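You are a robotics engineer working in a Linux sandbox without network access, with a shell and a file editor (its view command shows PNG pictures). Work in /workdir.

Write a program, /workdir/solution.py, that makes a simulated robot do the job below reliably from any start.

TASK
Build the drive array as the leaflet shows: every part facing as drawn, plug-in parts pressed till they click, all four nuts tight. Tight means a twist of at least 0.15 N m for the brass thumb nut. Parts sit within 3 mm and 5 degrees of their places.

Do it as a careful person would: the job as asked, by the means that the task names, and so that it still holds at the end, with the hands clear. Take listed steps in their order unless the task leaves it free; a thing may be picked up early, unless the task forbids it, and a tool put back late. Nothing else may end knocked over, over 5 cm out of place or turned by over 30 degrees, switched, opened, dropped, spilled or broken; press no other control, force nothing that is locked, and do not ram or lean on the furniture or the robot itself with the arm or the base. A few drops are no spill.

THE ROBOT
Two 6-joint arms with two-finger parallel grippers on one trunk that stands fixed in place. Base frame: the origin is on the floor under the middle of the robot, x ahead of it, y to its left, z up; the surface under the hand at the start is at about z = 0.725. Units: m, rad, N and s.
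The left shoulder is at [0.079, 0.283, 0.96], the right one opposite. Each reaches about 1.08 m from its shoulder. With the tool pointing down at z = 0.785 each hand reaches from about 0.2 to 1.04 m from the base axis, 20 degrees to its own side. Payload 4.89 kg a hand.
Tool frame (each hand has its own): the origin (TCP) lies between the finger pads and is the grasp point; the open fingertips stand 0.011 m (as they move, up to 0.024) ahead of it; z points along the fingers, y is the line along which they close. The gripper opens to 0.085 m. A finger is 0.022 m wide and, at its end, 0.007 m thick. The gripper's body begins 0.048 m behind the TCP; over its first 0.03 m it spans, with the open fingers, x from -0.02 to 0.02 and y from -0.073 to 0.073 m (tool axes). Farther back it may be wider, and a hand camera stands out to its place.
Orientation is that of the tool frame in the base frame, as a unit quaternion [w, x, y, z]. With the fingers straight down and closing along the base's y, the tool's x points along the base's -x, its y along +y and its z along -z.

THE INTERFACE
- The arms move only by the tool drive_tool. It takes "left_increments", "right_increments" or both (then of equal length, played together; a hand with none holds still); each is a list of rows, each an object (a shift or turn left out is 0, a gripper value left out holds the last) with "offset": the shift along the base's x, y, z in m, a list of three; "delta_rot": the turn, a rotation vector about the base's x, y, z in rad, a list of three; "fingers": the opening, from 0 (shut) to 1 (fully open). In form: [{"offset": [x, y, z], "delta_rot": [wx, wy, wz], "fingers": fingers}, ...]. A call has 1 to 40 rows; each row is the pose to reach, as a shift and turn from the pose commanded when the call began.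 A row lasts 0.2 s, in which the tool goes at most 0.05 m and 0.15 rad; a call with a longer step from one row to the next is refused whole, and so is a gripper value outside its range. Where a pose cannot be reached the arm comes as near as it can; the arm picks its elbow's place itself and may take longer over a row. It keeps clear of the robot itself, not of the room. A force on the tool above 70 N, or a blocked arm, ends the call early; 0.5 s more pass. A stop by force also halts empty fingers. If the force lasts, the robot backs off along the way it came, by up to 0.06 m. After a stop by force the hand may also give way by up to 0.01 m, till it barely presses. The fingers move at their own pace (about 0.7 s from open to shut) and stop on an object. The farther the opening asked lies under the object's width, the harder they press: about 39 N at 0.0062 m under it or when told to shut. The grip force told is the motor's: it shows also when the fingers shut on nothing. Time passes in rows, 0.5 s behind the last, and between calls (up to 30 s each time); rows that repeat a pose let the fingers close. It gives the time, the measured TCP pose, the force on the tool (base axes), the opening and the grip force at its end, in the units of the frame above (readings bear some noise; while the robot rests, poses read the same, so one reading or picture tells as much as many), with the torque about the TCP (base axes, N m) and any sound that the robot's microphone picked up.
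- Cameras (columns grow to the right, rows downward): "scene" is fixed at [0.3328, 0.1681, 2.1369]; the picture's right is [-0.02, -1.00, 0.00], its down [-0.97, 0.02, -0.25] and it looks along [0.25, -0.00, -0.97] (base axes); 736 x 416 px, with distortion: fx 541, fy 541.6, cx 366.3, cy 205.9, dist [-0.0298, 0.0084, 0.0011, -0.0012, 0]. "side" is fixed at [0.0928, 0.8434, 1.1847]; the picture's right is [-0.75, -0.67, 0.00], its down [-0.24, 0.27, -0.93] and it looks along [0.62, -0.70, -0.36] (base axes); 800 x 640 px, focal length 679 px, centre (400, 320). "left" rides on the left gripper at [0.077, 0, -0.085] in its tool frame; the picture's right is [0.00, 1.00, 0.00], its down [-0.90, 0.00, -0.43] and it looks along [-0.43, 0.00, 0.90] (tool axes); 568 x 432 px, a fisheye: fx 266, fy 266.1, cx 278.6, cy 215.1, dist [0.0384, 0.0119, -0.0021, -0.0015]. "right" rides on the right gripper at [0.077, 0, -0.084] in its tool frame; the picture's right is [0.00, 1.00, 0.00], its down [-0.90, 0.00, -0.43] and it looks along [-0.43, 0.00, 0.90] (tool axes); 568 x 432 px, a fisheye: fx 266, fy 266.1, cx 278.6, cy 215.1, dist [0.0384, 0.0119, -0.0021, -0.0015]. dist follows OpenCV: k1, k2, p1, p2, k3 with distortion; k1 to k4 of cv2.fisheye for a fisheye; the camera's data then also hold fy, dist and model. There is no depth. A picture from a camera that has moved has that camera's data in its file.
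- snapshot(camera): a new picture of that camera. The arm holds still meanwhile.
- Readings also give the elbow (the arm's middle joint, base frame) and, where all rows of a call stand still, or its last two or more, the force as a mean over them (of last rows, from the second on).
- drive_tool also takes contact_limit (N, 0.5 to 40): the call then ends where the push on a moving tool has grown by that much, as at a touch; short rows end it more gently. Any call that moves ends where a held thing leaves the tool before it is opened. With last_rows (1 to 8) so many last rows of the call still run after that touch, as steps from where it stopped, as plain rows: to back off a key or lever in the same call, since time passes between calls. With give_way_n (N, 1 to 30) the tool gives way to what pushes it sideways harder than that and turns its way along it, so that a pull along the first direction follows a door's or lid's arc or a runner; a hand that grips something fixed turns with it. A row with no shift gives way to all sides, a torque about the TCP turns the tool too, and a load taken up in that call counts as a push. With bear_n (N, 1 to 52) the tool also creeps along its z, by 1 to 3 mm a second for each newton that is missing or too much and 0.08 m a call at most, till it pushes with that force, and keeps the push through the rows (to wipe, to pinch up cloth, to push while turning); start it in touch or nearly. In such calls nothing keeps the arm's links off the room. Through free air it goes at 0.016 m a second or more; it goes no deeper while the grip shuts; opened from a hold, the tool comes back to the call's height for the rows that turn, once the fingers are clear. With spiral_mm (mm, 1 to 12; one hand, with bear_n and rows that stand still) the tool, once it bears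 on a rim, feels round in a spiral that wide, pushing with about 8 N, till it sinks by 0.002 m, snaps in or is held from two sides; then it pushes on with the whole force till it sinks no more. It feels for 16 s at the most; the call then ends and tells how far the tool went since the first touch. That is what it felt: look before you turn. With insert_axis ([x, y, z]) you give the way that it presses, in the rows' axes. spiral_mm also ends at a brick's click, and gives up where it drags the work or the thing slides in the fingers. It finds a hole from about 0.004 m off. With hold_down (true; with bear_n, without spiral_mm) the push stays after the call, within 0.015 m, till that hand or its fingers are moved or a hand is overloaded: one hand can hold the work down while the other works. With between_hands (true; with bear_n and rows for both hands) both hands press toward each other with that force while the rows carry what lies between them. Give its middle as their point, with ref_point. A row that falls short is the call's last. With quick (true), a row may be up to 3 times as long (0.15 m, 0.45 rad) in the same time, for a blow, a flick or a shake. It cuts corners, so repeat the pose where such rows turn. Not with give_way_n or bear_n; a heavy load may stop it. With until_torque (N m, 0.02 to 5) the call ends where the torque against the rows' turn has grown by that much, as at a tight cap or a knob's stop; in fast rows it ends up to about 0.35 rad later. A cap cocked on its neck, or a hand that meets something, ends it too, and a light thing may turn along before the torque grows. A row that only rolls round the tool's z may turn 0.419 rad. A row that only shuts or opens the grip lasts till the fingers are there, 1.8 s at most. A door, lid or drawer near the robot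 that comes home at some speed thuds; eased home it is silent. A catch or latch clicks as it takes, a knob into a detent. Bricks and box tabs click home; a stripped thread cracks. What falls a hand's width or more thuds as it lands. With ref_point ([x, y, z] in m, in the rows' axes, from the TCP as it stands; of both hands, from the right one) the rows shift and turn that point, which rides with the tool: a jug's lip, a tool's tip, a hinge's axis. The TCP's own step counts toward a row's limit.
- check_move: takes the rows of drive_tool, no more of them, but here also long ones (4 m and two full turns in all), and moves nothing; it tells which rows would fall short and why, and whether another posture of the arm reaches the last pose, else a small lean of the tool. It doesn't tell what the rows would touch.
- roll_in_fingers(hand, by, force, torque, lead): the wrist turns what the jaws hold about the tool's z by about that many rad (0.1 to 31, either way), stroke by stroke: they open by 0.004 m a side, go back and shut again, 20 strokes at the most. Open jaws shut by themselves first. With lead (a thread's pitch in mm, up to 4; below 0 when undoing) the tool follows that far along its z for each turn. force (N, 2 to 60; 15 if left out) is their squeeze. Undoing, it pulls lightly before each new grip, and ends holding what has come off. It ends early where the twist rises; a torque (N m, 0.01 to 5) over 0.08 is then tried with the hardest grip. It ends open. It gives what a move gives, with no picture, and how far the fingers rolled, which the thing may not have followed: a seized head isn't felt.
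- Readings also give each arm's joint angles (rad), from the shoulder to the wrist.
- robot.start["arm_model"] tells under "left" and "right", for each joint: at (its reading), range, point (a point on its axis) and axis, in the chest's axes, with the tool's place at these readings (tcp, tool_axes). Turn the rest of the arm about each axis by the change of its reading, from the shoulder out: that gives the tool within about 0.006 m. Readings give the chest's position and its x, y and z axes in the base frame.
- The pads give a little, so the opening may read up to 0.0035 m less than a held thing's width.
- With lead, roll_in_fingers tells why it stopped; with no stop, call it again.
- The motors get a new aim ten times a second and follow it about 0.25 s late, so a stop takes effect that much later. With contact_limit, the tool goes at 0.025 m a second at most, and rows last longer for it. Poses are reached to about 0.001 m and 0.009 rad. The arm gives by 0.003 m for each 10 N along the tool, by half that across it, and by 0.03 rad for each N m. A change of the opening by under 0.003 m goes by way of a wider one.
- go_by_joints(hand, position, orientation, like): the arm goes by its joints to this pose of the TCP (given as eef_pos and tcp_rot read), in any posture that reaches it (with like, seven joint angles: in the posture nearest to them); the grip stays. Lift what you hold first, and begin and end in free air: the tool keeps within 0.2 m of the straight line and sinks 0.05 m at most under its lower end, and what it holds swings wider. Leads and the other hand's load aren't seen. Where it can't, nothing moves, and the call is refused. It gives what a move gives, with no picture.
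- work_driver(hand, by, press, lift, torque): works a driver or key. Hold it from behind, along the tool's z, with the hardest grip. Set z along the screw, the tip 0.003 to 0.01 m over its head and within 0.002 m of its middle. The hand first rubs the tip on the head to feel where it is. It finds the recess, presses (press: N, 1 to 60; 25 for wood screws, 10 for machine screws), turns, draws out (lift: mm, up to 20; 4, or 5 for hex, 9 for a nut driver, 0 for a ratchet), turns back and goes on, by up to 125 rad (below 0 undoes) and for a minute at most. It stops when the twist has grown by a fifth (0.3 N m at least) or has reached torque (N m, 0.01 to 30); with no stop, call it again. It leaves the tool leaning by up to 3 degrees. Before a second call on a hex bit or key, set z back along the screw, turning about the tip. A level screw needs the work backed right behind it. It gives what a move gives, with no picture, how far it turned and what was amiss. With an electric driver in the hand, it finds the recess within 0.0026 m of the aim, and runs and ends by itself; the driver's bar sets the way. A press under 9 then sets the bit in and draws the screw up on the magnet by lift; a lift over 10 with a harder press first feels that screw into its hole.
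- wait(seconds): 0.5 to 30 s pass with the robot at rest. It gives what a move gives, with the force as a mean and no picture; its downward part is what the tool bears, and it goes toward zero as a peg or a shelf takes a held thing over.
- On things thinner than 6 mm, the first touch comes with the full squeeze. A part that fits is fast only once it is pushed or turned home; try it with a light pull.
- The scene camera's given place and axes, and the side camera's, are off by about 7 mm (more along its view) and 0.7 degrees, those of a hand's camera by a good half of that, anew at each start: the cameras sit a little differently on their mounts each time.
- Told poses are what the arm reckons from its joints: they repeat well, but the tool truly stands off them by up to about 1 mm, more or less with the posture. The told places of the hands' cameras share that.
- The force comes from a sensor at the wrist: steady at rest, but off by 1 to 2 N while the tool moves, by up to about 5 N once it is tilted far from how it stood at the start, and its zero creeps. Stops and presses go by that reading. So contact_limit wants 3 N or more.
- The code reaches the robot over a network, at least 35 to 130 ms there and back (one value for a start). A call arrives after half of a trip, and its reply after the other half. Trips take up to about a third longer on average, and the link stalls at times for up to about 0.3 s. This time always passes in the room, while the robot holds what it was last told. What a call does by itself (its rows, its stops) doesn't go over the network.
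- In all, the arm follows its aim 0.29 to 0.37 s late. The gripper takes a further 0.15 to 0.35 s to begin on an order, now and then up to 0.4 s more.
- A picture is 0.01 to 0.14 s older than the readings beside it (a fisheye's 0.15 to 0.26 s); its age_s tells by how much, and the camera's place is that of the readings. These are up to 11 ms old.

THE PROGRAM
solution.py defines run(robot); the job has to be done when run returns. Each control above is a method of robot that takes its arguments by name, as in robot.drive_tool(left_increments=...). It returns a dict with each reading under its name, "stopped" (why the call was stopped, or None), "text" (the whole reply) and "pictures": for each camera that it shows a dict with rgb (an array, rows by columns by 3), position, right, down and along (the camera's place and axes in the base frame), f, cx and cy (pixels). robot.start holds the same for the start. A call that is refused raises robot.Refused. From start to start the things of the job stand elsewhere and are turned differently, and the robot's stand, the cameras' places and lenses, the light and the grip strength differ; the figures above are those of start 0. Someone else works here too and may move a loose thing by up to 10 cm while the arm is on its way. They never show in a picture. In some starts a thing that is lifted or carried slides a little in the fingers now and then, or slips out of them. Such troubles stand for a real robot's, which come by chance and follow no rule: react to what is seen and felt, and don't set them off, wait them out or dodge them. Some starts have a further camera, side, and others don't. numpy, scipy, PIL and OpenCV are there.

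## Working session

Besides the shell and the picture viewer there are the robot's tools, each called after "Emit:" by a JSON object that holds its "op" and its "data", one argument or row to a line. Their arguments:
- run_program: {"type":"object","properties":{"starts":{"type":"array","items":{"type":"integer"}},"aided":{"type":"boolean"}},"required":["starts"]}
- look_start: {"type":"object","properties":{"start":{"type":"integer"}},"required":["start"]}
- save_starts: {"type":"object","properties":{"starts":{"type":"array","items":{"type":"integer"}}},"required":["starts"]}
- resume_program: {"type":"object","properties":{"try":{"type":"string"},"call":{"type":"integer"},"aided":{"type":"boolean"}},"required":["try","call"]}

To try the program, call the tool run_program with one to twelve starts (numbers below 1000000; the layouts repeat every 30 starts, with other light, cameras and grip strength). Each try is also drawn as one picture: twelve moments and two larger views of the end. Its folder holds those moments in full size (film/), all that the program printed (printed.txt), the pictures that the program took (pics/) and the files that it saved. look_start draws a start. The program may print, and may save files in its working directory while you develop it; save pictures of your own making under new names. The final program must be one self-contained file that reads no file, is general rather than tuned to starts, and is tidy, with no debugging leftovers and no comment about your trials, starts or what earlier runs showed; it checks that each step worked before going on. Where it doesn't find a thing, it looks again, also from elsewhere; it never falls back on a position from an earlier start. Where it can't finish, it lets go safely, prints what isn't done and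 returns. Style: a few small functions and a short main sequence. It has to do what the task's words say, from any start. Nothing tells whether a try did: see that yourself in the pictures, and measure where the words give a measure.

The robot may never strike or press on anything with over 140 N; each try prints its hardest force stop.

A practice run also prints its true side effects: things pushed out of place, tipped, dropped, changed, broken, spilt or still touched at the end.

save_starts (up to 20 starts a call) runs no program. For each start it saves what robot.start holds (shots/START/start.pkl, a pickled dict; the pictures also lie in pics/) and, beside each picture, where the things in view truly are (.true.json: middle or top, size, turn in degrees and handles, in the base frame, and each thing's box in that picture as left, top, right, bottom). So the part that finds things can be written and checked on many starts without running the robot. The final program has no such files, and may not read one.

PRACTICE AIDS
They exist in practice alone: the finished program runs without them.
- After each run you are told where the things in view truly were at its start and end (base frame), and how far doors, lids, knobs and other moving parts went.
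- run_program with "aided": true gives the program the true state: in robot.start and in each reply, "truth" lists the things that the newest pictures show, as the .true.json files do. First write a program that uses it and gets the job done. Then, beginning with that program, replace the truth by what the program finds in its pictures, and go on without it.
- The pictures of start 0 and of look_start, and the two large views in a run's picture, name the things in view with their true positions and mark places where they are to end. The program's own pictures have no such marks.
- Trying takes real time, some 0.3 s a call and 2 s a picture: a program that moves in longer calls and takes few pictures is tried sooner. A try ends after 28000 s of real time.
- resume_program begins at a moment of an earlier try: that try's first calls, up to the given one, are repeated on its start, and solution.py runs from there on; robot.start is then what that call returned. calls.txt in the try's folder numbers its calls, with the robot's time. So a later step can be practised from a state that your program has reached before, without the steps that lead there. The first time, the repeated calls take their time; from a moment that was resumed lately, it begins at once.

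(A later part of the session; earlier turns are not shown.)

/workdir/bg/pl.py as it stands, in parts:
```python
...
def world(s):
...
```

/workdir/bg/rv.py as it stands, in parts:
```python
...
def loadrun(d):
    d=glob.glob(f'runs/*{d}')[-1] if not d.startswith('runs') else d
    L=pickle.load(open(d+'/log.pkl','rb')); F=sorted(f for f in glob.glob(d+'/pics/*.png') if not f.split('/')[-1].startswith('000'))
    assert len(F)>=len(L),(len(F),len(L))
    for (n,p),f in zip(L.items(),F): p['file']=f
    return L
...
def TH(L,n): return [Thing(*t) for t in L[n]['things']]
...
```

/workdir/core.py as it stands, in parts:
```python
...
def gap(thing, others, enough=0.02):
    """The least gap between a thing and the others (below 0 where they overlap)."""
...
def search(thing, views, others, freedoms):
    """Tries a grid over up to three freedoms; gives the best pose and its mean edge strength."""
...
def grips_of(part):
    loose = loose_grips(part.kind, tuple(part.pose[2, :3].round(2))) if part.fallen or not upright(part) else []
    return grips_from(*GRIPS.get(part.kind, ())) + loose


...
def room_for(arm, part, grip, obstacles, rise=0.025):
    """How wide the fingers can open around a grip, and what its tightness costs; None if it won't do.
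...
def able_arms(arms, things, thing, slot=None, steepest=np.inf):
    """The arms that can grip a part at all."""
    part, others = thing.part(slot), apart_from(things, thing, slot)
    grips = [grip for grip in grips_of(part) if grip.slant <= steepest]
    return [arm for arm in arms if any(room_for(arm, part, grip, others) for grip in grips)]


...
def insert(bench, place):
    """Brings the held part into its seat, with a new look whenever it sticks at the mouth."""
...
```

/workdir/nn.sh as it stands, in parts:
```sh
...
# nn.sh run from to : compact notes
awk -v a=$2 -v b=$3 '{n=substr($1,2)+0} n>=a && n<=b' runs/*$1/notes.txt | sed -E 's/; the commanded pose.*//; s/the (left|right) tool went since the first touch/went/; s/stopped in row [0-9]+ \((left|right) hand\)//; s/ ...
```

View /workdir/runs/017_start211/film.png

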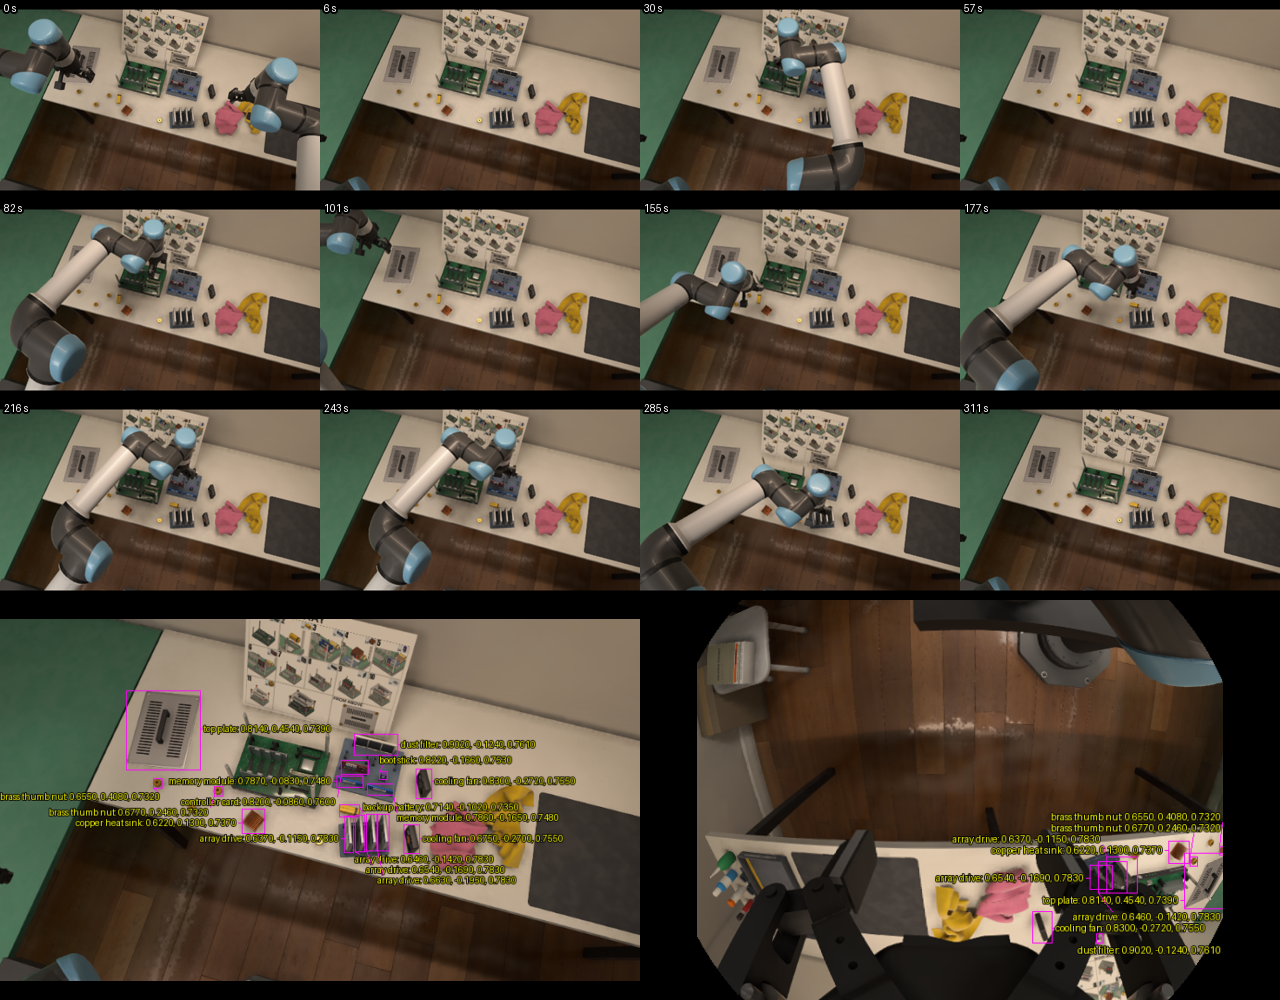

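```bash
cd /workdir; export OMP_NUM_THREADS=1 OPENBLAS_NUM_THREADS=1; grep -A14 "===== ('contr" runs/017_start226/notes.txt | cut -c1-230; grep -A22 "===== ('fan" runs/017_start226/notes.txt | grep -v "in hand" | sed -E 's/; the commanded pose.*//; s/the (left|right) tool went since the first touch/went/; s/ +/ /g' | cut -c1-150 | head -60; cat rv.py | head -40
```

```text
#180 ===== ('controller card', 64, -47.3, 26) right tilt 0.2 width 0.0016 0.0196 0.0126 0.37
#182 locate tray [ 894.9 -223.2 725. ][-96.5  0.  0. ] 62,86 0.57 by [0.3 0.1 0. ][0.4 0. 0. ]
#184 locate tray [ 894.8 -222.9 725. ][-96.5  0.  0. ] 58,86 0.52 by [-0.2 -0.1 0. ][-0. 0. 0.]
#186   shut [ 877.8 -197.6 798.8][ -96.5 -11.2 -179.7] F [ 0.7 -0.1 -1. ] open 1.7 grip 14.4 
#189 locate base [797.3 50.6 725. ][-89.7  0.  0. ] 71,62 0.56 by [ 0.5 -0.3 0. ][0.1 0. 0. ]
#189    in hand [-5.3 0.  3.3][-0.  0.6 0. ] 0.51 
#191 locate base [797.5 50.7 725. ][-89.7  0.  0. ] 67,61 0.48 by [-0.1 0.1 0. ][-0. 0. 0.]
#191    in hand [-3.4 0. -4.4][ 0. -2.5 -0. ] 0.62 
#192   over rel [-0.1 -0.5 34.5][ 0.1 -0.4 0. ] F [ 1.3  0.2 -1. ] open 1.7 grip 14.4 
#193   touch rel [ 0.6 0.5 12.6][0.1 0.2 0.2] F [-0.1 -0.3 -3.3] open 1.7 grip 14.4 CONTACT11
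#194 !! drive_tool the right tool went since the first touch: [0.0002, -0.0007, -0.0059] | stopped in row 3 (right hand): it sank and bears again, or is held from two sides; the commanded pose is now the measured one
#194   spiral rel [0.8 0.2 5.9][ 0.1 0.7 -0.2] F [ 0.   0.2 -1. ] open 1.7 grip 14.5 the right tool went since the first touch: [0.0002, -0.0007, -0.0059] | stopped in row 3 (right hand): it sank and bears again, or is held from t
#198   poke rel [0. 0. 1.] [-4.1 -1.  28.5] 
#200    seated [1.1 0.6 2.5][ 0.2 -0.1 -0.5] 0.69 0.52 
#200 ===== ('fan', -65, 50, 24) right tilt 0.4 width 0.015 0.033 0.026 0.62
#200 ===== ('fan', -65, 50, 24) right tilt 0.4 width 0.015 0.033 0.026 0.62
#207 locate fan [ 713.3 -275.6 725. ][159.8 -0. 0. ] 95,90 0.9 by [-0.9 -0.4 0. ][0.9 0. 0. ]
#209 locate fan [ 713.4 -275.3 725. ][159.8 -0. 0. ] 90,92 0.88 by [-0.1 -0.3 0. ][0.1 0. 0. ]
#211 shut [ 704.7 -272. 791.3][159.7 23. 179.7] F [ 0.6 1.8 -0.4] open 15.1 grip 20.7 
#215 locate base [797.7 49.1 725. ][-89.9 0. 0. ] 67,66 0.54 by [1.7 0.2 0. ][-0.3 0. 0. ]
#217 locate base [797.6 49.2 725. ][-89.8 0. 0. ] 61,66 0.44 by [-0.2 -0.1 0. ][0.1 0. 0. ]
#218 over rel [ 0.3 -0.1 37.8][-0.1 -0. -0.2] F [-0.4 1. -0.6] open 14.8 grip 20.3 
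#219 touch rel [ 0.8 0.5 31.4][ 0. -0. -0.1] F [-0.3 0. 0.2] open 14.8 grip 21.2 CONTACT6
#220 spiral rel [-0.5 0.9 25.9][-0.1 -0.3 0.3] F [-0.4 1.4 7.2] open 14.8 grip 20.8 went: [0.0, 0.0013, -0.0052]
#223 locate base [797.5 49. 725. ][-89.9 0. 0. ] 65,66 0.52 by [ 0.3 -0.1 0. ][-0.1 0. 0. ]
#225 locate base [797.6 49.2 725. ][-89.8 0. 0. ] 61,66 0.45 by [-0.2 0. 0. ][0.1 0. 0. ]
#226 over rel [-0. 0.2 37.7][ 0.3 -0.1 -0.1] F [-0.5 0.9 -1.1] open 14.8 grip 21.0 
#227 touch rel [ 0.2 0.6 26.2][-0.1 0.1 0.1] F [0.3 1. 0. ] open 14.8 grip 20.9 CONTACT7
#228 spiral rel [-1. 0.3 23.4][-1.1 -0.2 0.2] F [-1.6 0.6 6.1] open 14.8 grip 20.1 went: [-0.0004, 0.0014, -0.0027]
#231 locate base [797.9 48.9 725. ][-90. 0. 0.] 66,65 0.53 by [0.3 0.3 0. ][-0.2 0. 0. ]
#233 locate base [797.9 49.1 725. ][-89.8 0. 0. ] 60,65 0.43 by [-0.2 0.1 0. ][0.2 0. 0. ]
#234 over rel [-0. -0.1 38.4][-0.2 -0.2 0. ] F [ 0.2 1. -1.1] open 14.8 grip 21.2 
--
#244 ===== ('fan', -65, 50, 24) right tilt 0.4 width 0.015 0.033 0.026 0.62
#251 locate fan [ 713. -272.9 725. ][158.7 -0. 0. ] 97,89 0.88 by [ 1.2 -2.1 0. ][-1.2 -0. -0. ]
#253 locate fan [ 713.1 -272.8 725. ][158.7 -0. 0. ] 94,92 0.88 by [-0.1 -0.1 0. ][-0. -0. -0.]
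#255 shut [ 703.8 -270.2 791.6][158.9 22.8 179.9] F [ 1.3 0.7 -0.1] open 14.8 grip 20.8 
#259 locate base [797.9 49.5 725. ][-89.8 0. 0. ] 67,66 0.54 by [-0.3 -0. 0. ][-0. 0. 0.]
#261 locate base [797.8 49.3 725. ][-89.8 0. 0. ] 61,67 0.44 by [ 0.2 -0.2 0. ][0. 0. 0.]
#262 over rel [ 1. 0.4 38.9][ 0. -0.3 0.1] F [-0.2 1.4 -1.1] open 14.8 grip 20.9 
#263 touch rel [-1.7 -0.1 24.9][ 0.1 0.5 -0.1] F [ 0.1 2.3 -0.9] open 14.8 grip 21.3 CONTACT8
#264 !! drive_tool went: [0.0, 0.001, -0.0239] | stopped in row 3 (right hand): it sank and bears again, or is held from two sides
#264 spiral rel [-3. -0.5 0. ][-0.3 0.2 -0.3] F [0. 0.7 1. ] open 14.8 grip 20.9 went: [0.0, 0.001, -0.0239] | stopped in row 3 (right hand): it sank 
#267 seated [-0.7 0.3 -1.2][-0.3 -0.2 -0.2] 0.62 0.55 
#267 relay fan [1079.4 -233. 725. ][-26.5 0. -0. ] [ 665.6 -275.8 725. ][180. 0. 0.] right 0.015 0.8
#275 locate fan [1076.2 -231.7 725. ][-27.2 -0. -0. ] 97,91 0.95 by [-3.4 -0.3 -0. ][-0.7 -0. 0. ]
#277 locate fan [1076.1 -231.8 725. ][-26.9 -0. -0. ] 93,92 0.96 by [-0.1 -0.1 -0. ][ 0.3 -0. 0. ]
#279 shut [1060.4 -223.5 785.9][ -27.1 -45.9 -179.8] F [2. 2.4 0.4] open 15.1 grip 20.6 
#282 over rel [ 0.3 0.6 40.5][0.3 0.2 0. ] F [ 2.4 -0.5 -2.9] open 15.1 grip 20.7 
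#283 touch rel [-0.5 0.1 0.2][-0.3 -0. -0. ] F [ 2.1 -0.3 -1.5] open 14.8 grip 20.8 CONTACT18
#285 found fan [ 665.6 -275.8 725. ][180. 0. 0.] 
#285 ===== ('fan', 3, 50, 24) right tilt 0.2 width 0.015 0.033 0.026 0.42
#292 locate fan [ 667. -276.3 725. ][-179.7 -0. 0. ] 83,85 0.88 by [-1.4 0.5 0. ][ 0.3 -0. 0. ]
#294 locate fan [ 667. -276.4 725. ][-179.9 -0. 0. ] 86,88 0.9 by [-0. 0.1 -0. ][-0.1 -0. -0. ]
#296 shut [ 662. -276.8 793.6][180. 11.4 180. ] F [ 0.5 1.2 -0.7] open 14.8 grip 20.6 
#299 locate base [797. 49.2 725. ][-89.8 0. 0. ] 73,54 0.54 by [ 0.1 -0.7 0. ][-0. 0. 0.]
#301 locate base [797.3 49.5 725. ][-89.8 0. 0. ] 67,55 0.49 by [-0.2 0.3 0. ][0. 0. 0.]
#302 over rel [ 0.2 -0.1 37.6][0.4 0.2 0.1] F [ 0.8 -0.1 -1.4] open 14.8 grip 21.0 
#303 touch rel [-1. 0.1 13.3][-0.1 0.1 -0.2] F [-0.5 0.9 -1.2] open 14.8 grip 21.1 CONTACT12
#304 !! drive_tool went: [-0.0016, -0.0003, 0.0002] | stopped in row 3 (right hand): it sank and bears again, or is held from two sides
#304 spiral rel [-1. -0.3 2.7][-0. 0.4 0.8] F [ 0.6 1.9 -0.6] open 14.8 grip 20.7 went: [-0.0016, -0.0003, 0.0002] | stopped in row 3 (right hand): it
#309 poke rel [ 0. 0. -0.9] [-0.6 -0.2 0.5] 
#311 seated [-0.3 -0.2 0.2][0.2 0.6 0.4] 0.93 0.5 
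#311 ===== ('dust filter', -38.2, -66.1, 24) right tilt 0.2 width 0.006 0.024 0.013000000000000001 0.78
#314 locate tray [ 894. -223.8 725. ][-96.7 0. 0. ] 79,86 0.74 by [ 1. -0.7 0. ][-0.2 0. 0. ]
#316 locate tray [ 894. -223.4 725. ][-96.6 0. 0. ] 75,86 0.69 by [-0.4 -0. 0. ][0.1 0. 0. ]
#318 shut [ 953.1 -234.5 798. ][-96.6 11.4 180. ] F [0.6 0.3 0.2] open 5.9 grip 19.7 
#321 locate base [797.9 49.9 725. ][-89.7 0. 0. ] 71,66 0.57 by [-0.4 0.7 0. ][0.1 0. 0. ]
#323 locate base [797.9 50.5 725. ][-89.7 0. 0. ] 69,69 0.59 by [-0.6 -0.1 0. ][0. 0. 0.]
#324 over rel [ 0.1 -0. 38. ][ 0.2 -0. 0.2] F [ 1. 0.8 -0.9] open 5.9 grip 19.4 
from dv import *
import glob,sys,core
def loadrun(d):
    d=glob.glob(f'runs/*{d}')[-1] if not d.startswith('runs') else d
    L=pickle.load(open(d+'/log.pkl','rb')); F=sorted(f for f in glob.glob(d+'/pics/*.png') if not f.split('/')[-1].startswith('000'))
    assert len(F)>=len(L),(len(F),len(L))
    for (n,p),f in zip(L.items(),F): p['file']=f
    return L
def V(L,n,mount=None):
    p=L[n]; p=dict(p,rgb=cv2.imread(p['file'])[...,::-1])
    if p['camera']=='scene': return View(p)
    if mount is None: mount=p['mount']
    if mount is None: mount=next((q['mount'] for q in L.values() if q['camera']==p['camera'] and q['mount'] is not None),None)
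    hands=[Thing('hand',p['tool'],shape=gripper(round(p['opening'],3)))]
    if p['held']: hands.append(Thing(p['held'][0],p['tool']@inverse(p['held'][1])))
    return View(p,mount,hands)
def TH(L,n): return [Thing(*t) for t in L[n]['things']]
def full(v,things=(),s=1): return overlay(v,things,s=s,box=(0,0,*v.image.shape[1::-1]))
def album(L,T):
    """attach the calibration views to the base in T"""
    ns=list(L); out=[]
    for i,n in enumerate(ns):
        if L[n]['camera']!='scene' and L[n]['mount'] is None:
            nxt=next(m for m in ns[i:] if L[m]['camera']!=L[n]['camera'] or L[m]['mount'] is not None)
            try: out.append((V(L,n),next(t[1] for t in L[nxt]['things'] if t[0]=='base')))
            except Exception: pass
    out=[o for o in out if not np.allclose(o[0].pose,o[0].told)]
    next(t for t in T if t.kind=='base').album=out; return T
def render(v,T,box=None):
    h,w=v.image.shape[:2]; px=np.stack(np.meshgrid(np.arange(w),np.arange(h)),-1).reshape(-1,2).astype(float); out=[]
    for k in range(0,len(px),20000): out.append(v.meets(v.rays(px[k:k+20000]),T)[1])
    return np.vstack(out).reshape(h,w,3)
```

```bash
cd /workdir; python - <<'E'
import re,glob,collections
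D=collections.defaultdict(list)
for f in sorted(glob.glob('runs/01[57]_*/notes.txt')):
    kind=None
    for l in open(f):
        if m:=re.search(r"===== \('([\w ]+)'",l): kind=m[1]
        if m:=re.search(r'poke rel \[([^]]*)\] \[([^]]*)\](.*)',l):
            D[kind].append(f"{float(m[1].split()[-1]):.1f}/{float(m[2].split()[-1]):.0f}{'*'*('snap' in m[3])}")
for k,v in D.items(): print(k,' '.join(v))
E
sed -n 190,202p runs/017_start226/calls.txt; grep -n "#19[5-9]" runs/017_start226/notes.txt | cut -c1-200; grep -c snap runs/017_start226/notes.txt; ls runs/017_start226 runs/017_start226/film
```

```text
memory module -0.7/27* -1.0/28* 0.0/30* -0.1/28* -0.1/5* -0.2/6* -0.2/29* -0.3/29* 0.0/29* 0.1/28* -0.1/30* 0.2/29* -0.2/28* -0.3/29* -0.5/29* -0.2/31* -0.3/28* -0.2/30* -0.4/29* -1.2/25* -0.1/27* -0.1/27* -1.3/27* -0.9/27* -0.3/28* -0.3/27* -0.1/30* -0.2/30* -0.3/34* -0.0/4* 0.0/32* 0.4/30* -0.5/27* -0.6/28* -1.4/27* -0.4/30* -0.4/31* -0.2/27* -0.2/28* 0.0/30* -0.4/31* -0.2/29* -0.3/29* -0.2/30*
controller card -0.6/3* -1.0/28* -11.4/3 -1.1/28* -0.7/27* -0.9/25* -0.9/28* -0.1/21* -0.6/26* -2.1/23* -1.3/27* -1.9/25* -1.1/27* -0.9/29* -1.0/34* -0.7/31* -1.5/26* -2.1/26* -1.2/30* 1.0/28 -0.2/4* -1.1/28* -1.1/28*
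boot stick -0.9/34* -0.5/32* -0.1/31* -0.8/28* -1.8/30* -0.6/33*
dust filter 14.1/2 -0.2/2
battery 3.5/5 3.5/4 -0.3/30*
fan -0.8/1 -0.4/0 -0.4/1 0.0/1 -0.5/-0 -0.9/0
190 491.9 s drive_tool
191 491.9 s snapshot
192 495.6 s drive_tool
193 498.4 s drive_tool
194 501.0 s drive_tool
195 502.1 s drive_tool
196 504.4 s drive_tool
197 509.1 s drive_tool
198 514.0 s drive_tool
199 516.0 s drive_tool
200 516.1 s snapshot
201 520.5 s drive_tool
202 520.6 s snapshot
114:#198   poke rel [0. 0. 1.] [-4.1 -1.  28.5] 
11
runs/017_start226:
calls.txt
film
film.png
log.pkl
notes.txt
pics
printed.txt
solution.py

runs/017_start226/film:
00_0s.png
01_35s.png
02_98s.png
03_180s.png
04_256s.png
05_380s.png
06_588s.png
07_834s.png
08_1100s.png
09_1380s.png
10_1679s.png
11_1913s.png
```

```bash
cd /workdir; export OMP_NUM_THREADS=1 OPENBLAS_NUM_THREADS=1; sed -n 1,32p pl.py | cut -c1-220; cat > /tmp/q.py <<'E'
import sys; sys.path.insert(0,'/workdir')
import pl
from rv import *
L=loadrun('017_start211'); b=pl.world(1); arms=b.arms
for n in (61,70,77,86):
    T=TH(L,n); p=next(t for t in T if t.kind=='battery'); O=[t for t in T if t is not p]
    print(n,[(t.kind[:4],round(gap(p,[t],.1)*1000)) for t in O if gap(p,[t],.1)<.1],[a.side for a in able_arms(arms,T,p)])
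    for drop in ('base','tray','rack'):
        print('  without',drop,[(a.side[0],g.slant,r[1]) for g in grips_of(p) for a in arms if (r:=room_for(a,p,g,[t for t in O if t.kind!=drop]))][:4])
E
python /tmp/q.py
```

```text
import core,sys,time,pickle
from core import *
from tr import truth
B={0:(.814,.148),1:(.828,.104),2:(.817,.026),3:(.826,.161),4:(.714,-.507),5:(.932,.088),6:(.875,.082),7:(.833,.154),8:(.817,.192),9:(.821,.047),10:(.831,.106),11:(.825,.202),12:(.815,.156),13:(.809,.102),14:(.815,.142),1
def P(x,y,yaw,z=TABLE): return pose_of((x,y,z),(0,0,np.radians(yaw)))
class R: pass
def world(s):
    r=R(); r.start=pickle.load(open(f'shots/{s}/start.pkl','rb')); b=core._Bench(r); base=b.base
    x,y=B[s]
    if s!=4: x=round((x-.815)/.05)*.05+.815; y=round(y/.05)*.05
    base.pose=P(x,y,-135 if s==4 else -90); b.things=[base,Thing('wall',base.pose),Thing('leaflet',base.pose@pose_of((0,.126,0),1.016*X)@pose_of(.15*Y))]; parts=[]
    for t in truth(s):
        kind=NAMES.get(t['name'],t['name'])
        if kind not in SOLIDS: continue
        p=P(*t['centre'][:2],t['yaw'],t['foot_top_z'][0])
        if kind=='fan' and t['tilt']>3:
            p=pose_of(t['centre'],np.radians(t['yaw'])*Z)@pose_of(turn=np.radians(t['tilt'])*(X*(-1) if t['tilt']>30 else Y))@pose_of(-.03*Z)
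        if not any(q.kind==kind and length(q.pose[:3,3]-p[:3,3])<.005 for q in parts): parts.append(Thing(kind,p))
    for kind in HOLDS:
        if kind=='tray':
            q=next(p for p in parts if p.kind in('dust filter','boot stick')); sl=next(x for x in HOLDS[kind] if x[0]==q.kind); p=q.pose@pose_of(-np.array(sl[1:])*MM)
        else:
            d=[p for p in parts if p.kind=='drive']; p=d[0].pose.copy(); p[:3,3]=np.mean([q.pose[:3,3] for q in d],0)-.008*Z
        b.things.append(Thing(kind,p,HOLDS[kind]))
    b.things+=[p for p in parts if p.kind in LOOSE]; b.missing=[]
    b.arms=[a for a in b.arms if length(a.root-base.middle)<1.12]
    g=table_grid((0,-.2),.4,.025,-TABLE).reshape(-1,3); b.spots=carry(base.pose,g[g[:,1]>-.2])
    return b
out=[]
def take(b,plan):
    b.arms.sort(key=lambda a:a is not plan.arm)
    if plan.slot: plan.thing.load=tuple(s for s in plan.thing.load if s!=plan.slot)
61 [('base', 59), ('tray', 42), ('rack', 19), ('nut', 76)] ['left', 'right']
  without base [('l', 0.2, 0.3), ('r', 0.2, 0.3), ('l', 0.2, 0.3), ('r', 0.2, 0.3)]
  without tray [('l', 0.2, 0.3), ('r', 0.2, 0.3), ('l', 0.2, 0.3), ('r', 0.2, 0.3)]
  without rack [('l', 0, 0), ('r', 0, 0), ('l', 0, 0), ('r', 0, 0)]
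70 [('base', 60), ('tray', 42), ('rack', 19), ('nut', 76)] []
  without base [('l', 0.2, 0.3), ('r', 0.2, 0.3), ('l', 0.2, 0.3), ('r', 0.2, 0.3)]
  without tray []
  without rack [('l', 0, 0), ('r', 0, 0), ('l', 0, 0), ('r', 0, 0)]
77 [('base', 60), ('tray', 42), ('rack', 19), ('nut', 76)] []
  without base [('l', 0.2, 0.3), ('r', 0.2, 0.3), ('l', 0.2, 0.3), ('r', 0.2, 0.3)]
  without tray []
  without rack [('l', 0, 0), ('r', 0, 0), ('l', 0, 0), ('r', 0, 0)]
86 [('base', 60), ('tray', 44), ('rack', 19), ('nut', 75)] []
  without base [('l', 0.2, 0.3), ('r', 0.2, 0.3), ('l', 0.2, 0.3), ('r', 0.2, 0.3)]
  without tray []
  without rack [('l', 0, 0), ('r', 0, 0), ('l', 0, 0), ('r', 0, 0)]
```

```bash
cd /workdir && ls && cp -r src src_017 2>/dev/null; wc -l src/*.py && cat build.sh && cat ed.py
```

```text
ba.py
base_dev.py
bg
build.sh
cal24.pkl
cal9.pkl
ck.py
core.py
dbg.py
drops.py
dv.py
e1.py
ed.py
exp1.py
exp2.py
exp3.py
exp4.py
exp5.py
exp6.py
exp_head.py
faces.py
fake.py
fk2.py
fk3.py
geo.py
ih.py
leaf.py
lf.py
lg.py
m1.py
m2.py
m3.py
map.py
nn.sh
ortho.py
pics
pl.py
pp.sh
runs
rv.py
s1.py
se.py
sheet.py
shots
show.py
solution.py
sp.py
src
src_011
src_014
src_015
start0
sv.py
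sv2.py
sv3.py
sweep.pkl
sweep.py
t1.py
t10.py
t2.py
t3.py
t4.py
t5.py
t6.py
t7.py
t8.py
t9.py
tr.py
tr2.py
v
v1.py
wb.py
why.py
   77 src/a_head.py
  248 src/b_models.py
  220 src/c_vision.py
  296 src/c_xfind.py
  137 src/d_arm.py
  264 src/f_plan.py
  230 src/g_bench.py
  347 src/h_steps.py
   32 src/z_main.py
 1851 total
#!/bin/bash
# build.sh: with logging;  build.sh final: without
cd /workdir; cat src/*.py dbg.py > core.py
if [ "$1" = final ]; then cat src/*.py | grep -v '# DBG$' > solution.py; else cp core.py solution.py; fi
def sub(fn,a,b,n=1):
    s=open(fn).read(); assert s.count(a)>=1,(fn,a); open(fn,'w').write(s.replace(a,b) if n==0 else s.replace(a,b,n))
def cut(fn,a,b,new):
    s=open(fn).read(); i=s.index(a); j=s.index(b,i+1) if b else len(s); open(fn,'w').write(s[:i]+new+s[j:])
```

```bash
cd /workdir && cat src/h_steps.py src/z_main.py
```

```text
# ---------------------------------------------------------------- handling

def grasp(bench, plan):
    """Looks at a part twice on the way down to it and shuts the fingers; True if they are on it."""
    arm, thing, grip, planned = plan.arm, plan.thing, plan.grip, plan.thing.part(plan.slot)
    target = planned.pose @ grip.pose
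    bench.use(arm)
    views = bench.look_from(thing, AROUND[::2]) if thing.kind == 'fan' or thing.fallen else []
    bench.travel(bench.raised(target), plan.opening)
    for leeway, height in ((0.012, 0.04), (0.004, 0)):
        views.append(arm.view())
        if thing.fallen and thing.kind == 'nut' and not height:
            seen = settled(tumbled(thing, thing.middle, views, bench.others(thing)))
            thing.pose = seen.pose if seen.pose[:3, 2] @ thing.pose[:3, 2] < 0.8 else thing.pose
        locate(bench, thing, views, leeway)
        part = thing.part(plan.slot)
        pose, others = part.pose @ grip.pose, apart_from(bench.things, thing, plan.slot)
        shift, turn = length((pose - target)[:3, 3]), length(turn_between(target, pose))
        if turn > 0.4 or shift + turn / 30 > 0.0015 and not room_for(arm, part, grip, others):
            raise Trouble(f'the {part.kind} needs another grip')
        if height:
            bench.go([arm.above(pose, height)])
    if not shut_on(bench, part, grip, pose):
        grip.cost += 0.4
        return False
    return True


def shut_on(bench, part, grip, pose):
    """Goes gently down to a pose and shuts the fingers; True if they are on the part."""
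    arm = bench.arm
    pose = shifted(pose, -1.5 * MM * Z * (2 * (part.middle[2] - lowest([part])) < 0.007))
    if arm.follow([pose], step=0.005, contact_limit=6) and length((arm.pose - pose)[:3, 3]) > 0.003:
        say(arm, 'bumped')  # DBG
        return False
    arm.open_to(0)
    say(arm, 'shut')  # DBG
    widths = [one.width for one in [grip, *grips_of(part)] if one.slant < ROUGH]
    return (any(abs(arm.opening - width) < min(0.003, width / 2) for width in widths)
            or grip.slant >= ROUGH and arm.opening > part.model.size.min() / 2)


def take_hold(arm, part, grip):
    """Notes that a part is in the hand. Closing centres it between the fingers; the rest of the miss stays."""
    miss = inverse(part.pose @ grip.pose) @ arm.pose
    pose = grip.pose @ pose_of(miss[:3, 3] * (1, 0, 1), turn_between(np.eye(4), miss) * Y)
    arm.held, arm.grip, arm.heard = part, Grip(pose, min(grip.width, arm.opening + MM), grip.slant, 0), ''


def pick_up(bench, plan):
    arm, thing = plan.arm, plan.thing
    gripped = grasp(bench, plan)
    if not gripped and (arm.opening > MM / 2 or not plan.slot):
        let_go(bench, plan.opening)
        look_again(bench, thing)
        raise Trouble(f'the fingers missed the {thing.part(plan.slot).kind}')
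    thing.load = tuple(slot for slot in thing.load if slot != plan.slot)
    if not gripped:
        bench.tries[plan.slot] += 1
        arm.drop(thing.part(plan.slot), 'is not in its slot')
    take_hold(arm, thing.part(plan.slot), plan.grip)
    bench.things = bench.others(arm.held)
    bench.go([shifted(arm.pose, 0.025 * Z)], step=0.005, contact_limit=25)


def let_go(bench, opening):
    """Opens the fingers and rises clear."""
    bench.arm.held = None
    bench.arm.open_to(opening)
    bench.go([shifted(bench.arm.pose, 0.02 * Z), bench.raised(bench.arm.pose)], step=0.02)


def height_over(arm, goal):
    return (arm.part.pose - goal)[2, 3]


def lower(arm, goal, mouth, near):
    """Lowers the held part to a goal. Where it stops farther off than near, it feels for the way in."""
    target = goal @ arm.grip.pose
    say(arm, 'over', goal)  # DBG
    arm.follow([shifted(target, (mouth + 3 * MM) * Z), shifted(target, -0.008 * Z)], step=0.003, contact_limit=4)
    say(arm, 'touch', goal)  # DBG
    if 'snap' not in arm.heard and height_over(arm, goal) > near:
        arm.drive([arm.pose] * 3, bear_n=10, spiral_mm=3, insert_axis=[0, 0, -1])
        say(arm, 'spiral', goal)  # DBG


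def set_down(bench, goal, opening):
    """Puts the held part down."""
    arm, part = bench.arm, bench.arm.held
    bench.travel(arm.above(goal @ arm.grip.pose, 0.04))
    lower(arm, goal, 0.016, 0.008)
    in_doubt = height_over(arm, goal) > 0.008 or arm.grip.slant >= ROUGH or not upright(part.at(goal))
    let_go(bench, opening)
    if in_doubt:
        seek_anew(bench, Thing(part.kind, goal, fallen=True))
    else:
        part.fallen = arm.grip.slant >= ASKEW
        enter(bench, part, goal)


def put_aside(bench, plan):
    pick_up(bench, plan)
    set_down(bench, plan.goal, plan.release)


def pass_on(bench, giving, taking):
    """One hand picks up a lying part and holds it upright; the other takes it and sets it down."""
    giver, taker = giving.arm, taking.arm
    pick_up(bench, giving)
    bench.travel(giving.goal @ giver.grip.pose)
    part = giver.part
    bench.use(taker)
    bench.travel(shifted(part.pose @ taking.grip.pose, 0.04 * Z), taking.opening)
    in_hand(bench, taker.view(), part)  # DBG
    if not shut_on(bench, part, taking.grip, part.pose @ taking.grip.pose):
        taking.grip.cost += 0.4
        let_go(bench, taking.opening)
        raise Trouble(f'the {part.kind} could not be passed on')
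    take_hold(taker, part, taking.grip)
    part.pose, giver.held = taking.goal, None
    giver.open_to(giving.release)
    giver.follow([giver.pose @ pose_of(-0.12 * Z), giver.home])
    set_down(bench, taking.goal, taking.release)


def recover(bench):
    """After a step that went wrong: puts back what the hands hold, lifts them clear, and notes what got away."""
    for arm in list(bench.arms):
        if arm is bench.arm or arm.held:
            bench.use(arm)
            if arm.squeeze > 5 and not arm.held:
                arm.open_to(arm.opening + 0.006)
            bench.travel(bench.raised(arm.pose))
        if arm.held:
            set_down(bench, arm.held.pose, min(arm.grip.width + 0.009, WIDE_OPEN))
        if arm.dropped:
            arm.dropped, bench.missing = None, [arm.dropped, *bench.missing]


def drag(bench, plan):
    arm, thing = plan.arm, plan.thing
    if not grasp(bench, plan):
        let_go(bench, plan.opening)
        raise Trouble(f'the fingers missed the {thing.kind}')
    start = arm.pose
    for _ in range(2):
        arm.follow([shifted(start, (plan.goal - thing.pose)[:3, 3] * (1, 1, 0))], step=0.008)
        say(arm, 'slid')  # DBG
    shift = (arm.pose - start)[:3, 3] * (1, 1, 0)
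    thing.pose = shifted(thing.pose, shift)
    bench.slid[thing] += shift
    let_go(bench, plan.release)
    locate(bench, thing, [arm.view()], 0.012)


def clear_way(bench, thing, goal):
    """Sets aside the small parts in a thing's way, and those that it would hem in at its goal."""
    sweep = sweep_of(thing, goal)
    for part in [one for one in bench.things if one.kind in SMALL]:
        there = Thing(thing.kind, goal, tuple(SEATS) if (thing.kind, part.kind) == ('base', 'nut') else thing.load)
        if in_the_way(thing, goal, part) or not able_arms(bench.arms, [there, *bench.things], part):
            beside = [keeps_off([stood(part, spot, np.eye(4))], sweep, 0.06) for spot in bench.spots]
            if plan := plan_aside(bench.arms, bench.things, part, bench.spots[beside]):
                note('clear', part, txt(plan.goal))  # DBG
                put_aside(bench, plan)


def slide(bench, thing, serves):
    """Slides the base or the tray over the table till it serves; False if there is no way to."""
    plan = plan_slide(bench.arms, bench.things, thing, bench.slid[thing], serves, bench.spots)
    if plan:
        note('slide', thing, (plan.goal - thing.pose)[:3, 3])  # DBG
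        clear_way(bench, thing, plan.goal)
        drag(bench, plan)
    return bool(plan)


# ---------------------------------------------------------------- building

def posts_in_reach(bench, base, spare):
    return all(max(arm.slack(pointing_down(base.part(seat).pose[:3, 3] + 0.05 * Z, 0))
                   for arm in bench.arms) > spare for seat in SEATS[-len(POSTS):])


def make_room(bench):
    """Brings the posts into reach, and frees the parts that the hand cannot get at beside the kit."""
    base = bench.base
    stuck = [one for one in bench.things if one.kind in SMALL and not able_arms(bench.arms, bench.things, one)]
    if not (posts_in_reach(bench, base, 0.009) and keeps_off([base], stuck, 0.045)):
        slide(bench, base, lambda there: posts_in_reach(bench, there, 0.014) and keeps_off([there], stuck, 0.05))
    clear_way(bench, base, base.pose)


def sources(things, kind):
    """Where parts of a kind are that are not yet fitted: each a thing and its slot, or none."""
    return [(thing, slot) for thing in things if thing.kind != 'base'
            for slot in (None, *thing.load) if thing.part(slot).kind == kind]


def hands_out(bench, others, slot, seated, tray):
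    """Whether, with the tray there, one part can go to its seat and the others can be gripped."""
    return (all(able_arms(bench.arms, others, tray, one) for one in tray.load[::-1])
            and plan_fitting(bench.arms, others, tray, slot, seated))


def ease(bench, thing, slot, seated):
    """Brings a part nearer to being fitted: slides its tray, stands it in a slot, or puts it down anew."""
    arms, things, spots = bench.arms, bench.things, bench.spots
    if slot:
        return slide(bench, thing, functools.partial(hands_out, bench, bench.others(thing), slot, seated))
    slots = [holder.part(slot).pose for holder, slot in vacancies(things, thing.kind)]
    steady = slots and (length(askew(thing)) < 0.25 or on_edge(thing))
    if plans := steady and plan_passing(arms, things, thing, slots):
        note('pass', thing, plans[0].grip.width, txt(plans[0].grip.pose), txt(plans[1].grip.pose))  # DBG
        pass_on(bench, *plans)
        return True
    rests = [rest for rest in RESTS if not (slots and on_edge(thing.at(rest)))]
    plan = (steady and plan_move(arms, things, thing, None, slots, ROUGH - 0.01)
            or not slots and plan_regrip(arms, things, thing, spots, seated)
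            or plan_aside(arms, things, thing, spots, rests)
            or plan_move(arms, things, thing, None, slots, ROUGH - 0.01)
            or plan_aside(arms, things, thing, spots, [turn_of(thing.pose)], None, np.inf))
    if plan:
        note('relay', thing, txt(plan.goal), plan.arm.side, plan.grip.width, plan.grip.slant)  # DBG
        put_aside(bench, plan)
    return bool(plan)


def plan_seat(bench, seat):
    """A way to bring a part straight into a seat; where there is none, it makes one. Fallen parts go first."""
    for _ in range(5):
        seated, found = bench.base.part(seat), sources(bench.things, seat[0])
        found = [source for source in found if source[0].fallen] or found
        plans = [plan for source in found if (plan := plan_fitting(bench.arms, bench.things, *source, seated))]
        if plans:
            return min(plans, key=lambda plan: plan.cost)
        if not any(ease(bench, *source, seated) for source in found):
            for thing in dict(found):
                (seek_anew if thing.fallen else look_again)(bench, thing)
            for thing, _ in sources(bench.missing, seat[0])[:1]:
                seek(bench, thing)
            break
    raise DeadEnd(f'the {seat[0]} cannot be brought to its seat')


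def hover(bench, place):
    """Brings the held part to just over its place in the base, looking at the base on the way."""
    arm, base, views = bench.arm, bench.base, []
    bench.travel(bench.raised(base.pose @ place @ arm.grip.pose))
    for leeway, height in ((0.008, 18), (0.003, 10)):
        if arm.held.kind != 'top plate':
            views.append(arm.view())
            locate(bench, base, views, leeway)
            in_hand(bench, views[-1])  # DBG
        over = shifted(base.pose @ place @ arm.grip.pose, (MOUTHS[arm.held.kind] + height) * MM * Z)
        if arm.follow([over], step=0.005, contact_limit=6):
            return bench.go([shifted(arm.pose, 0.005 * Z)])


def insert(bench, place):
    """Brings the held part into its seat, with a new look whenever it sticks at the mouth."""
    arm, kind = bench.arm, bench.arm.held.kind
    mouth, near = MOUTHS[kind] * MM, -1 if kind in CLICKING else 0.0072 if kind == 'nut' else 0.0025
    for _ in range(3):
        arm.heard = ''
        hover(bench, place)
        lower(arm, bench.base.pose @ place, mouth, near)
        wedged = 0.007 if 'held from two sides' in arm.heard else 0.002
        if 'snap' in arm.heard or height_over(arm, bench.base.pose @ place) < 0.6 * mouth + wedged:
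            return
        bench.go([shifted(arm.pose, 0.02 * Z)], step=0.01)
    raise Trouble(f'the {kind} does not go in')


def press_home(bench, seat):
    """Presses a part home with the fingertips, and feels whether it is down."""
    arm, pose = plan_press(bench.arms, bench.things, bench.base.part(seat))
    bench.tries[seat] += 1
    bench.use(arm)
    bench.travel(arm.above(pose, max(MOUTHS[seat[0]] * MM, 0.02)), 0)
    arm.heard = ''
    arm.follow([shifted(pose, 0.015 * Z), shifted(pose, -0.016 * Z)], step=0.002,
               contact_limit=35 if seat[0] in CLICKING else 8)
    height = gap(Thing('hand', arm.pose, shape=gripper(0)), [bench.base.part(seat)], 0.1)
    note('  poke rel', np.array([0, 0, round(height * 1000, 1)]), arm.force, 'snap' * ('snap' in arm.heard))  # DBG
    bench.go([shifted(arm.pose, 0.02 * Z), bench.raised(arm.pose)], step=0.02)
    if 'snap' not in arm.heard and not -0.004 < height < 0.0025:
        part = bench.base.part(seat)
        arm.drop(part.at(shifted(part.pose, max(height, 0) * Z)), 'does not go home')


def screw_down(bench, place):
    """Starts the held nut on its thread before the fingers first open, and turns it till it is tight."""
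    arm = bench.arm
    arm.drive([arm.pose] * 3, bear_n=10)
    say(arm, 'pressed', bench.base.pose @ place)  # DBG
    turns = np.linspace(0, np.clip(ROLL_LIMIT - arm.roll(arm.pose), 0, 1.6), 9)[1:]
    arm.drive([arm.pose @ pose_of(turn=turn * Z) for turn in turns], bear_n=8)
    say(arm, 'started', bench.base.pose @ place)  # DBG
    for _ in range(6):
        text = arm.call('roll_in_fingers', hand=arm.side, by=31, torque=0.25, lead=1.0)['text']
        say(arm, 'rolled', bench.base.pose @ place)  # DBG
        if 'torque asked for' in text:
            return
        if 'shut on nothing' in text:
            break
    arm.drop(arm.part, 'does not get tight')


def fetch(bench, seat):
    """Fetches a part and puts it into its seat; True if it is heard or felt to be home."""
    base = bench.base
    if not base.load or not posts_in_reach(bench, base, 0.009):
        make_room(bench)
    plan = plan_seat(bench, seat)
    arm, place = plan.arm, inverse(base.pose) @ plan.goal
    note('=====', seat, arm.side, 'tilt', plan.grip.slant, 'width', plan.grip.width, plan.opening, plan.release, round(plan.cost, 2))  # DBG
    if seat[0] == 'top plate':
        bench.use(arm)
        locate(bench, base, bench.look_from(base, AROUND_BASE[:5:4]), 0.008)
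    pick_up(bench, plan)
    bench.tries[seat] = 0
    insert(bench, place)
    home = 'snap' in arm.heard if seat[0] in CLICKING else height_over(arm, base.pose @ place) < 0.0025
    if seat[0] == 'nut':
        screw_down(bench, place)
    elif not home and length(turn_between(base.pose @ place, arm.part.pose)[:2]) > 0.045:
        arm.drop(arm.part, 'has caught on its seat')
    let_go(bench, max(plan.release, arm.opening))
    return home or seat[0] == 'nut'


def fit_part(bench, seat):
    """Fills a seat, once all is known that could be in the way. A part that has fallen into it is pressed."""
    while lost := [thing for thing in bench.missing if thing.fallen or thing.kind not in SMALL]:
        seek(bench, lost[0])
    inside = [thing for thing, _ in sources(bench.things, seat[0])
              if thing.kind != 'nut' and lies_as(thing, bench.base.part(seat))]
    if inside and bench.tries[seat] < 2:
        bench.things.remove(inside[0])
        press_home(bench, seat)
    elif not fetch(bench, seat):
        press_home(bench, seat)
    seated(bench, seat)  # DBG
    bench.base.load += (seat,)


def persist(bench, step, *arguments):
    """Does a step; where it goes wrong, puts things in order and tries again."""
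    setbacks = 0
    while setbacks < 12:
        try:
            if setbacks:
                recover(bench)
            return step(bench, *arguments)
        except Trouble as trouble:
            print(f'Trouble: {trouble}.')
            note('Trouble:', trouble)  # DBG
            setbacks += 3 if isinstance(trouble, DeadEnd) else 1
    raise Trouble('giving up')


def withdraw(bench):
    recover(bench)
    bench.travel(bench.arm.home)


def run(robot):
    bench = Bench(robot)
    try:
        persist(bench, survey)
        for seat in SEATS:
            persist(bench, fit_part, seat)
    except Trouble:
        print('Not fitted:', ', '.join(seat[0] for seat in SEATS if seat not in bench.base.load))
    with contextlib.suppress(Trouble):
        persist(bench, withdraw)
```

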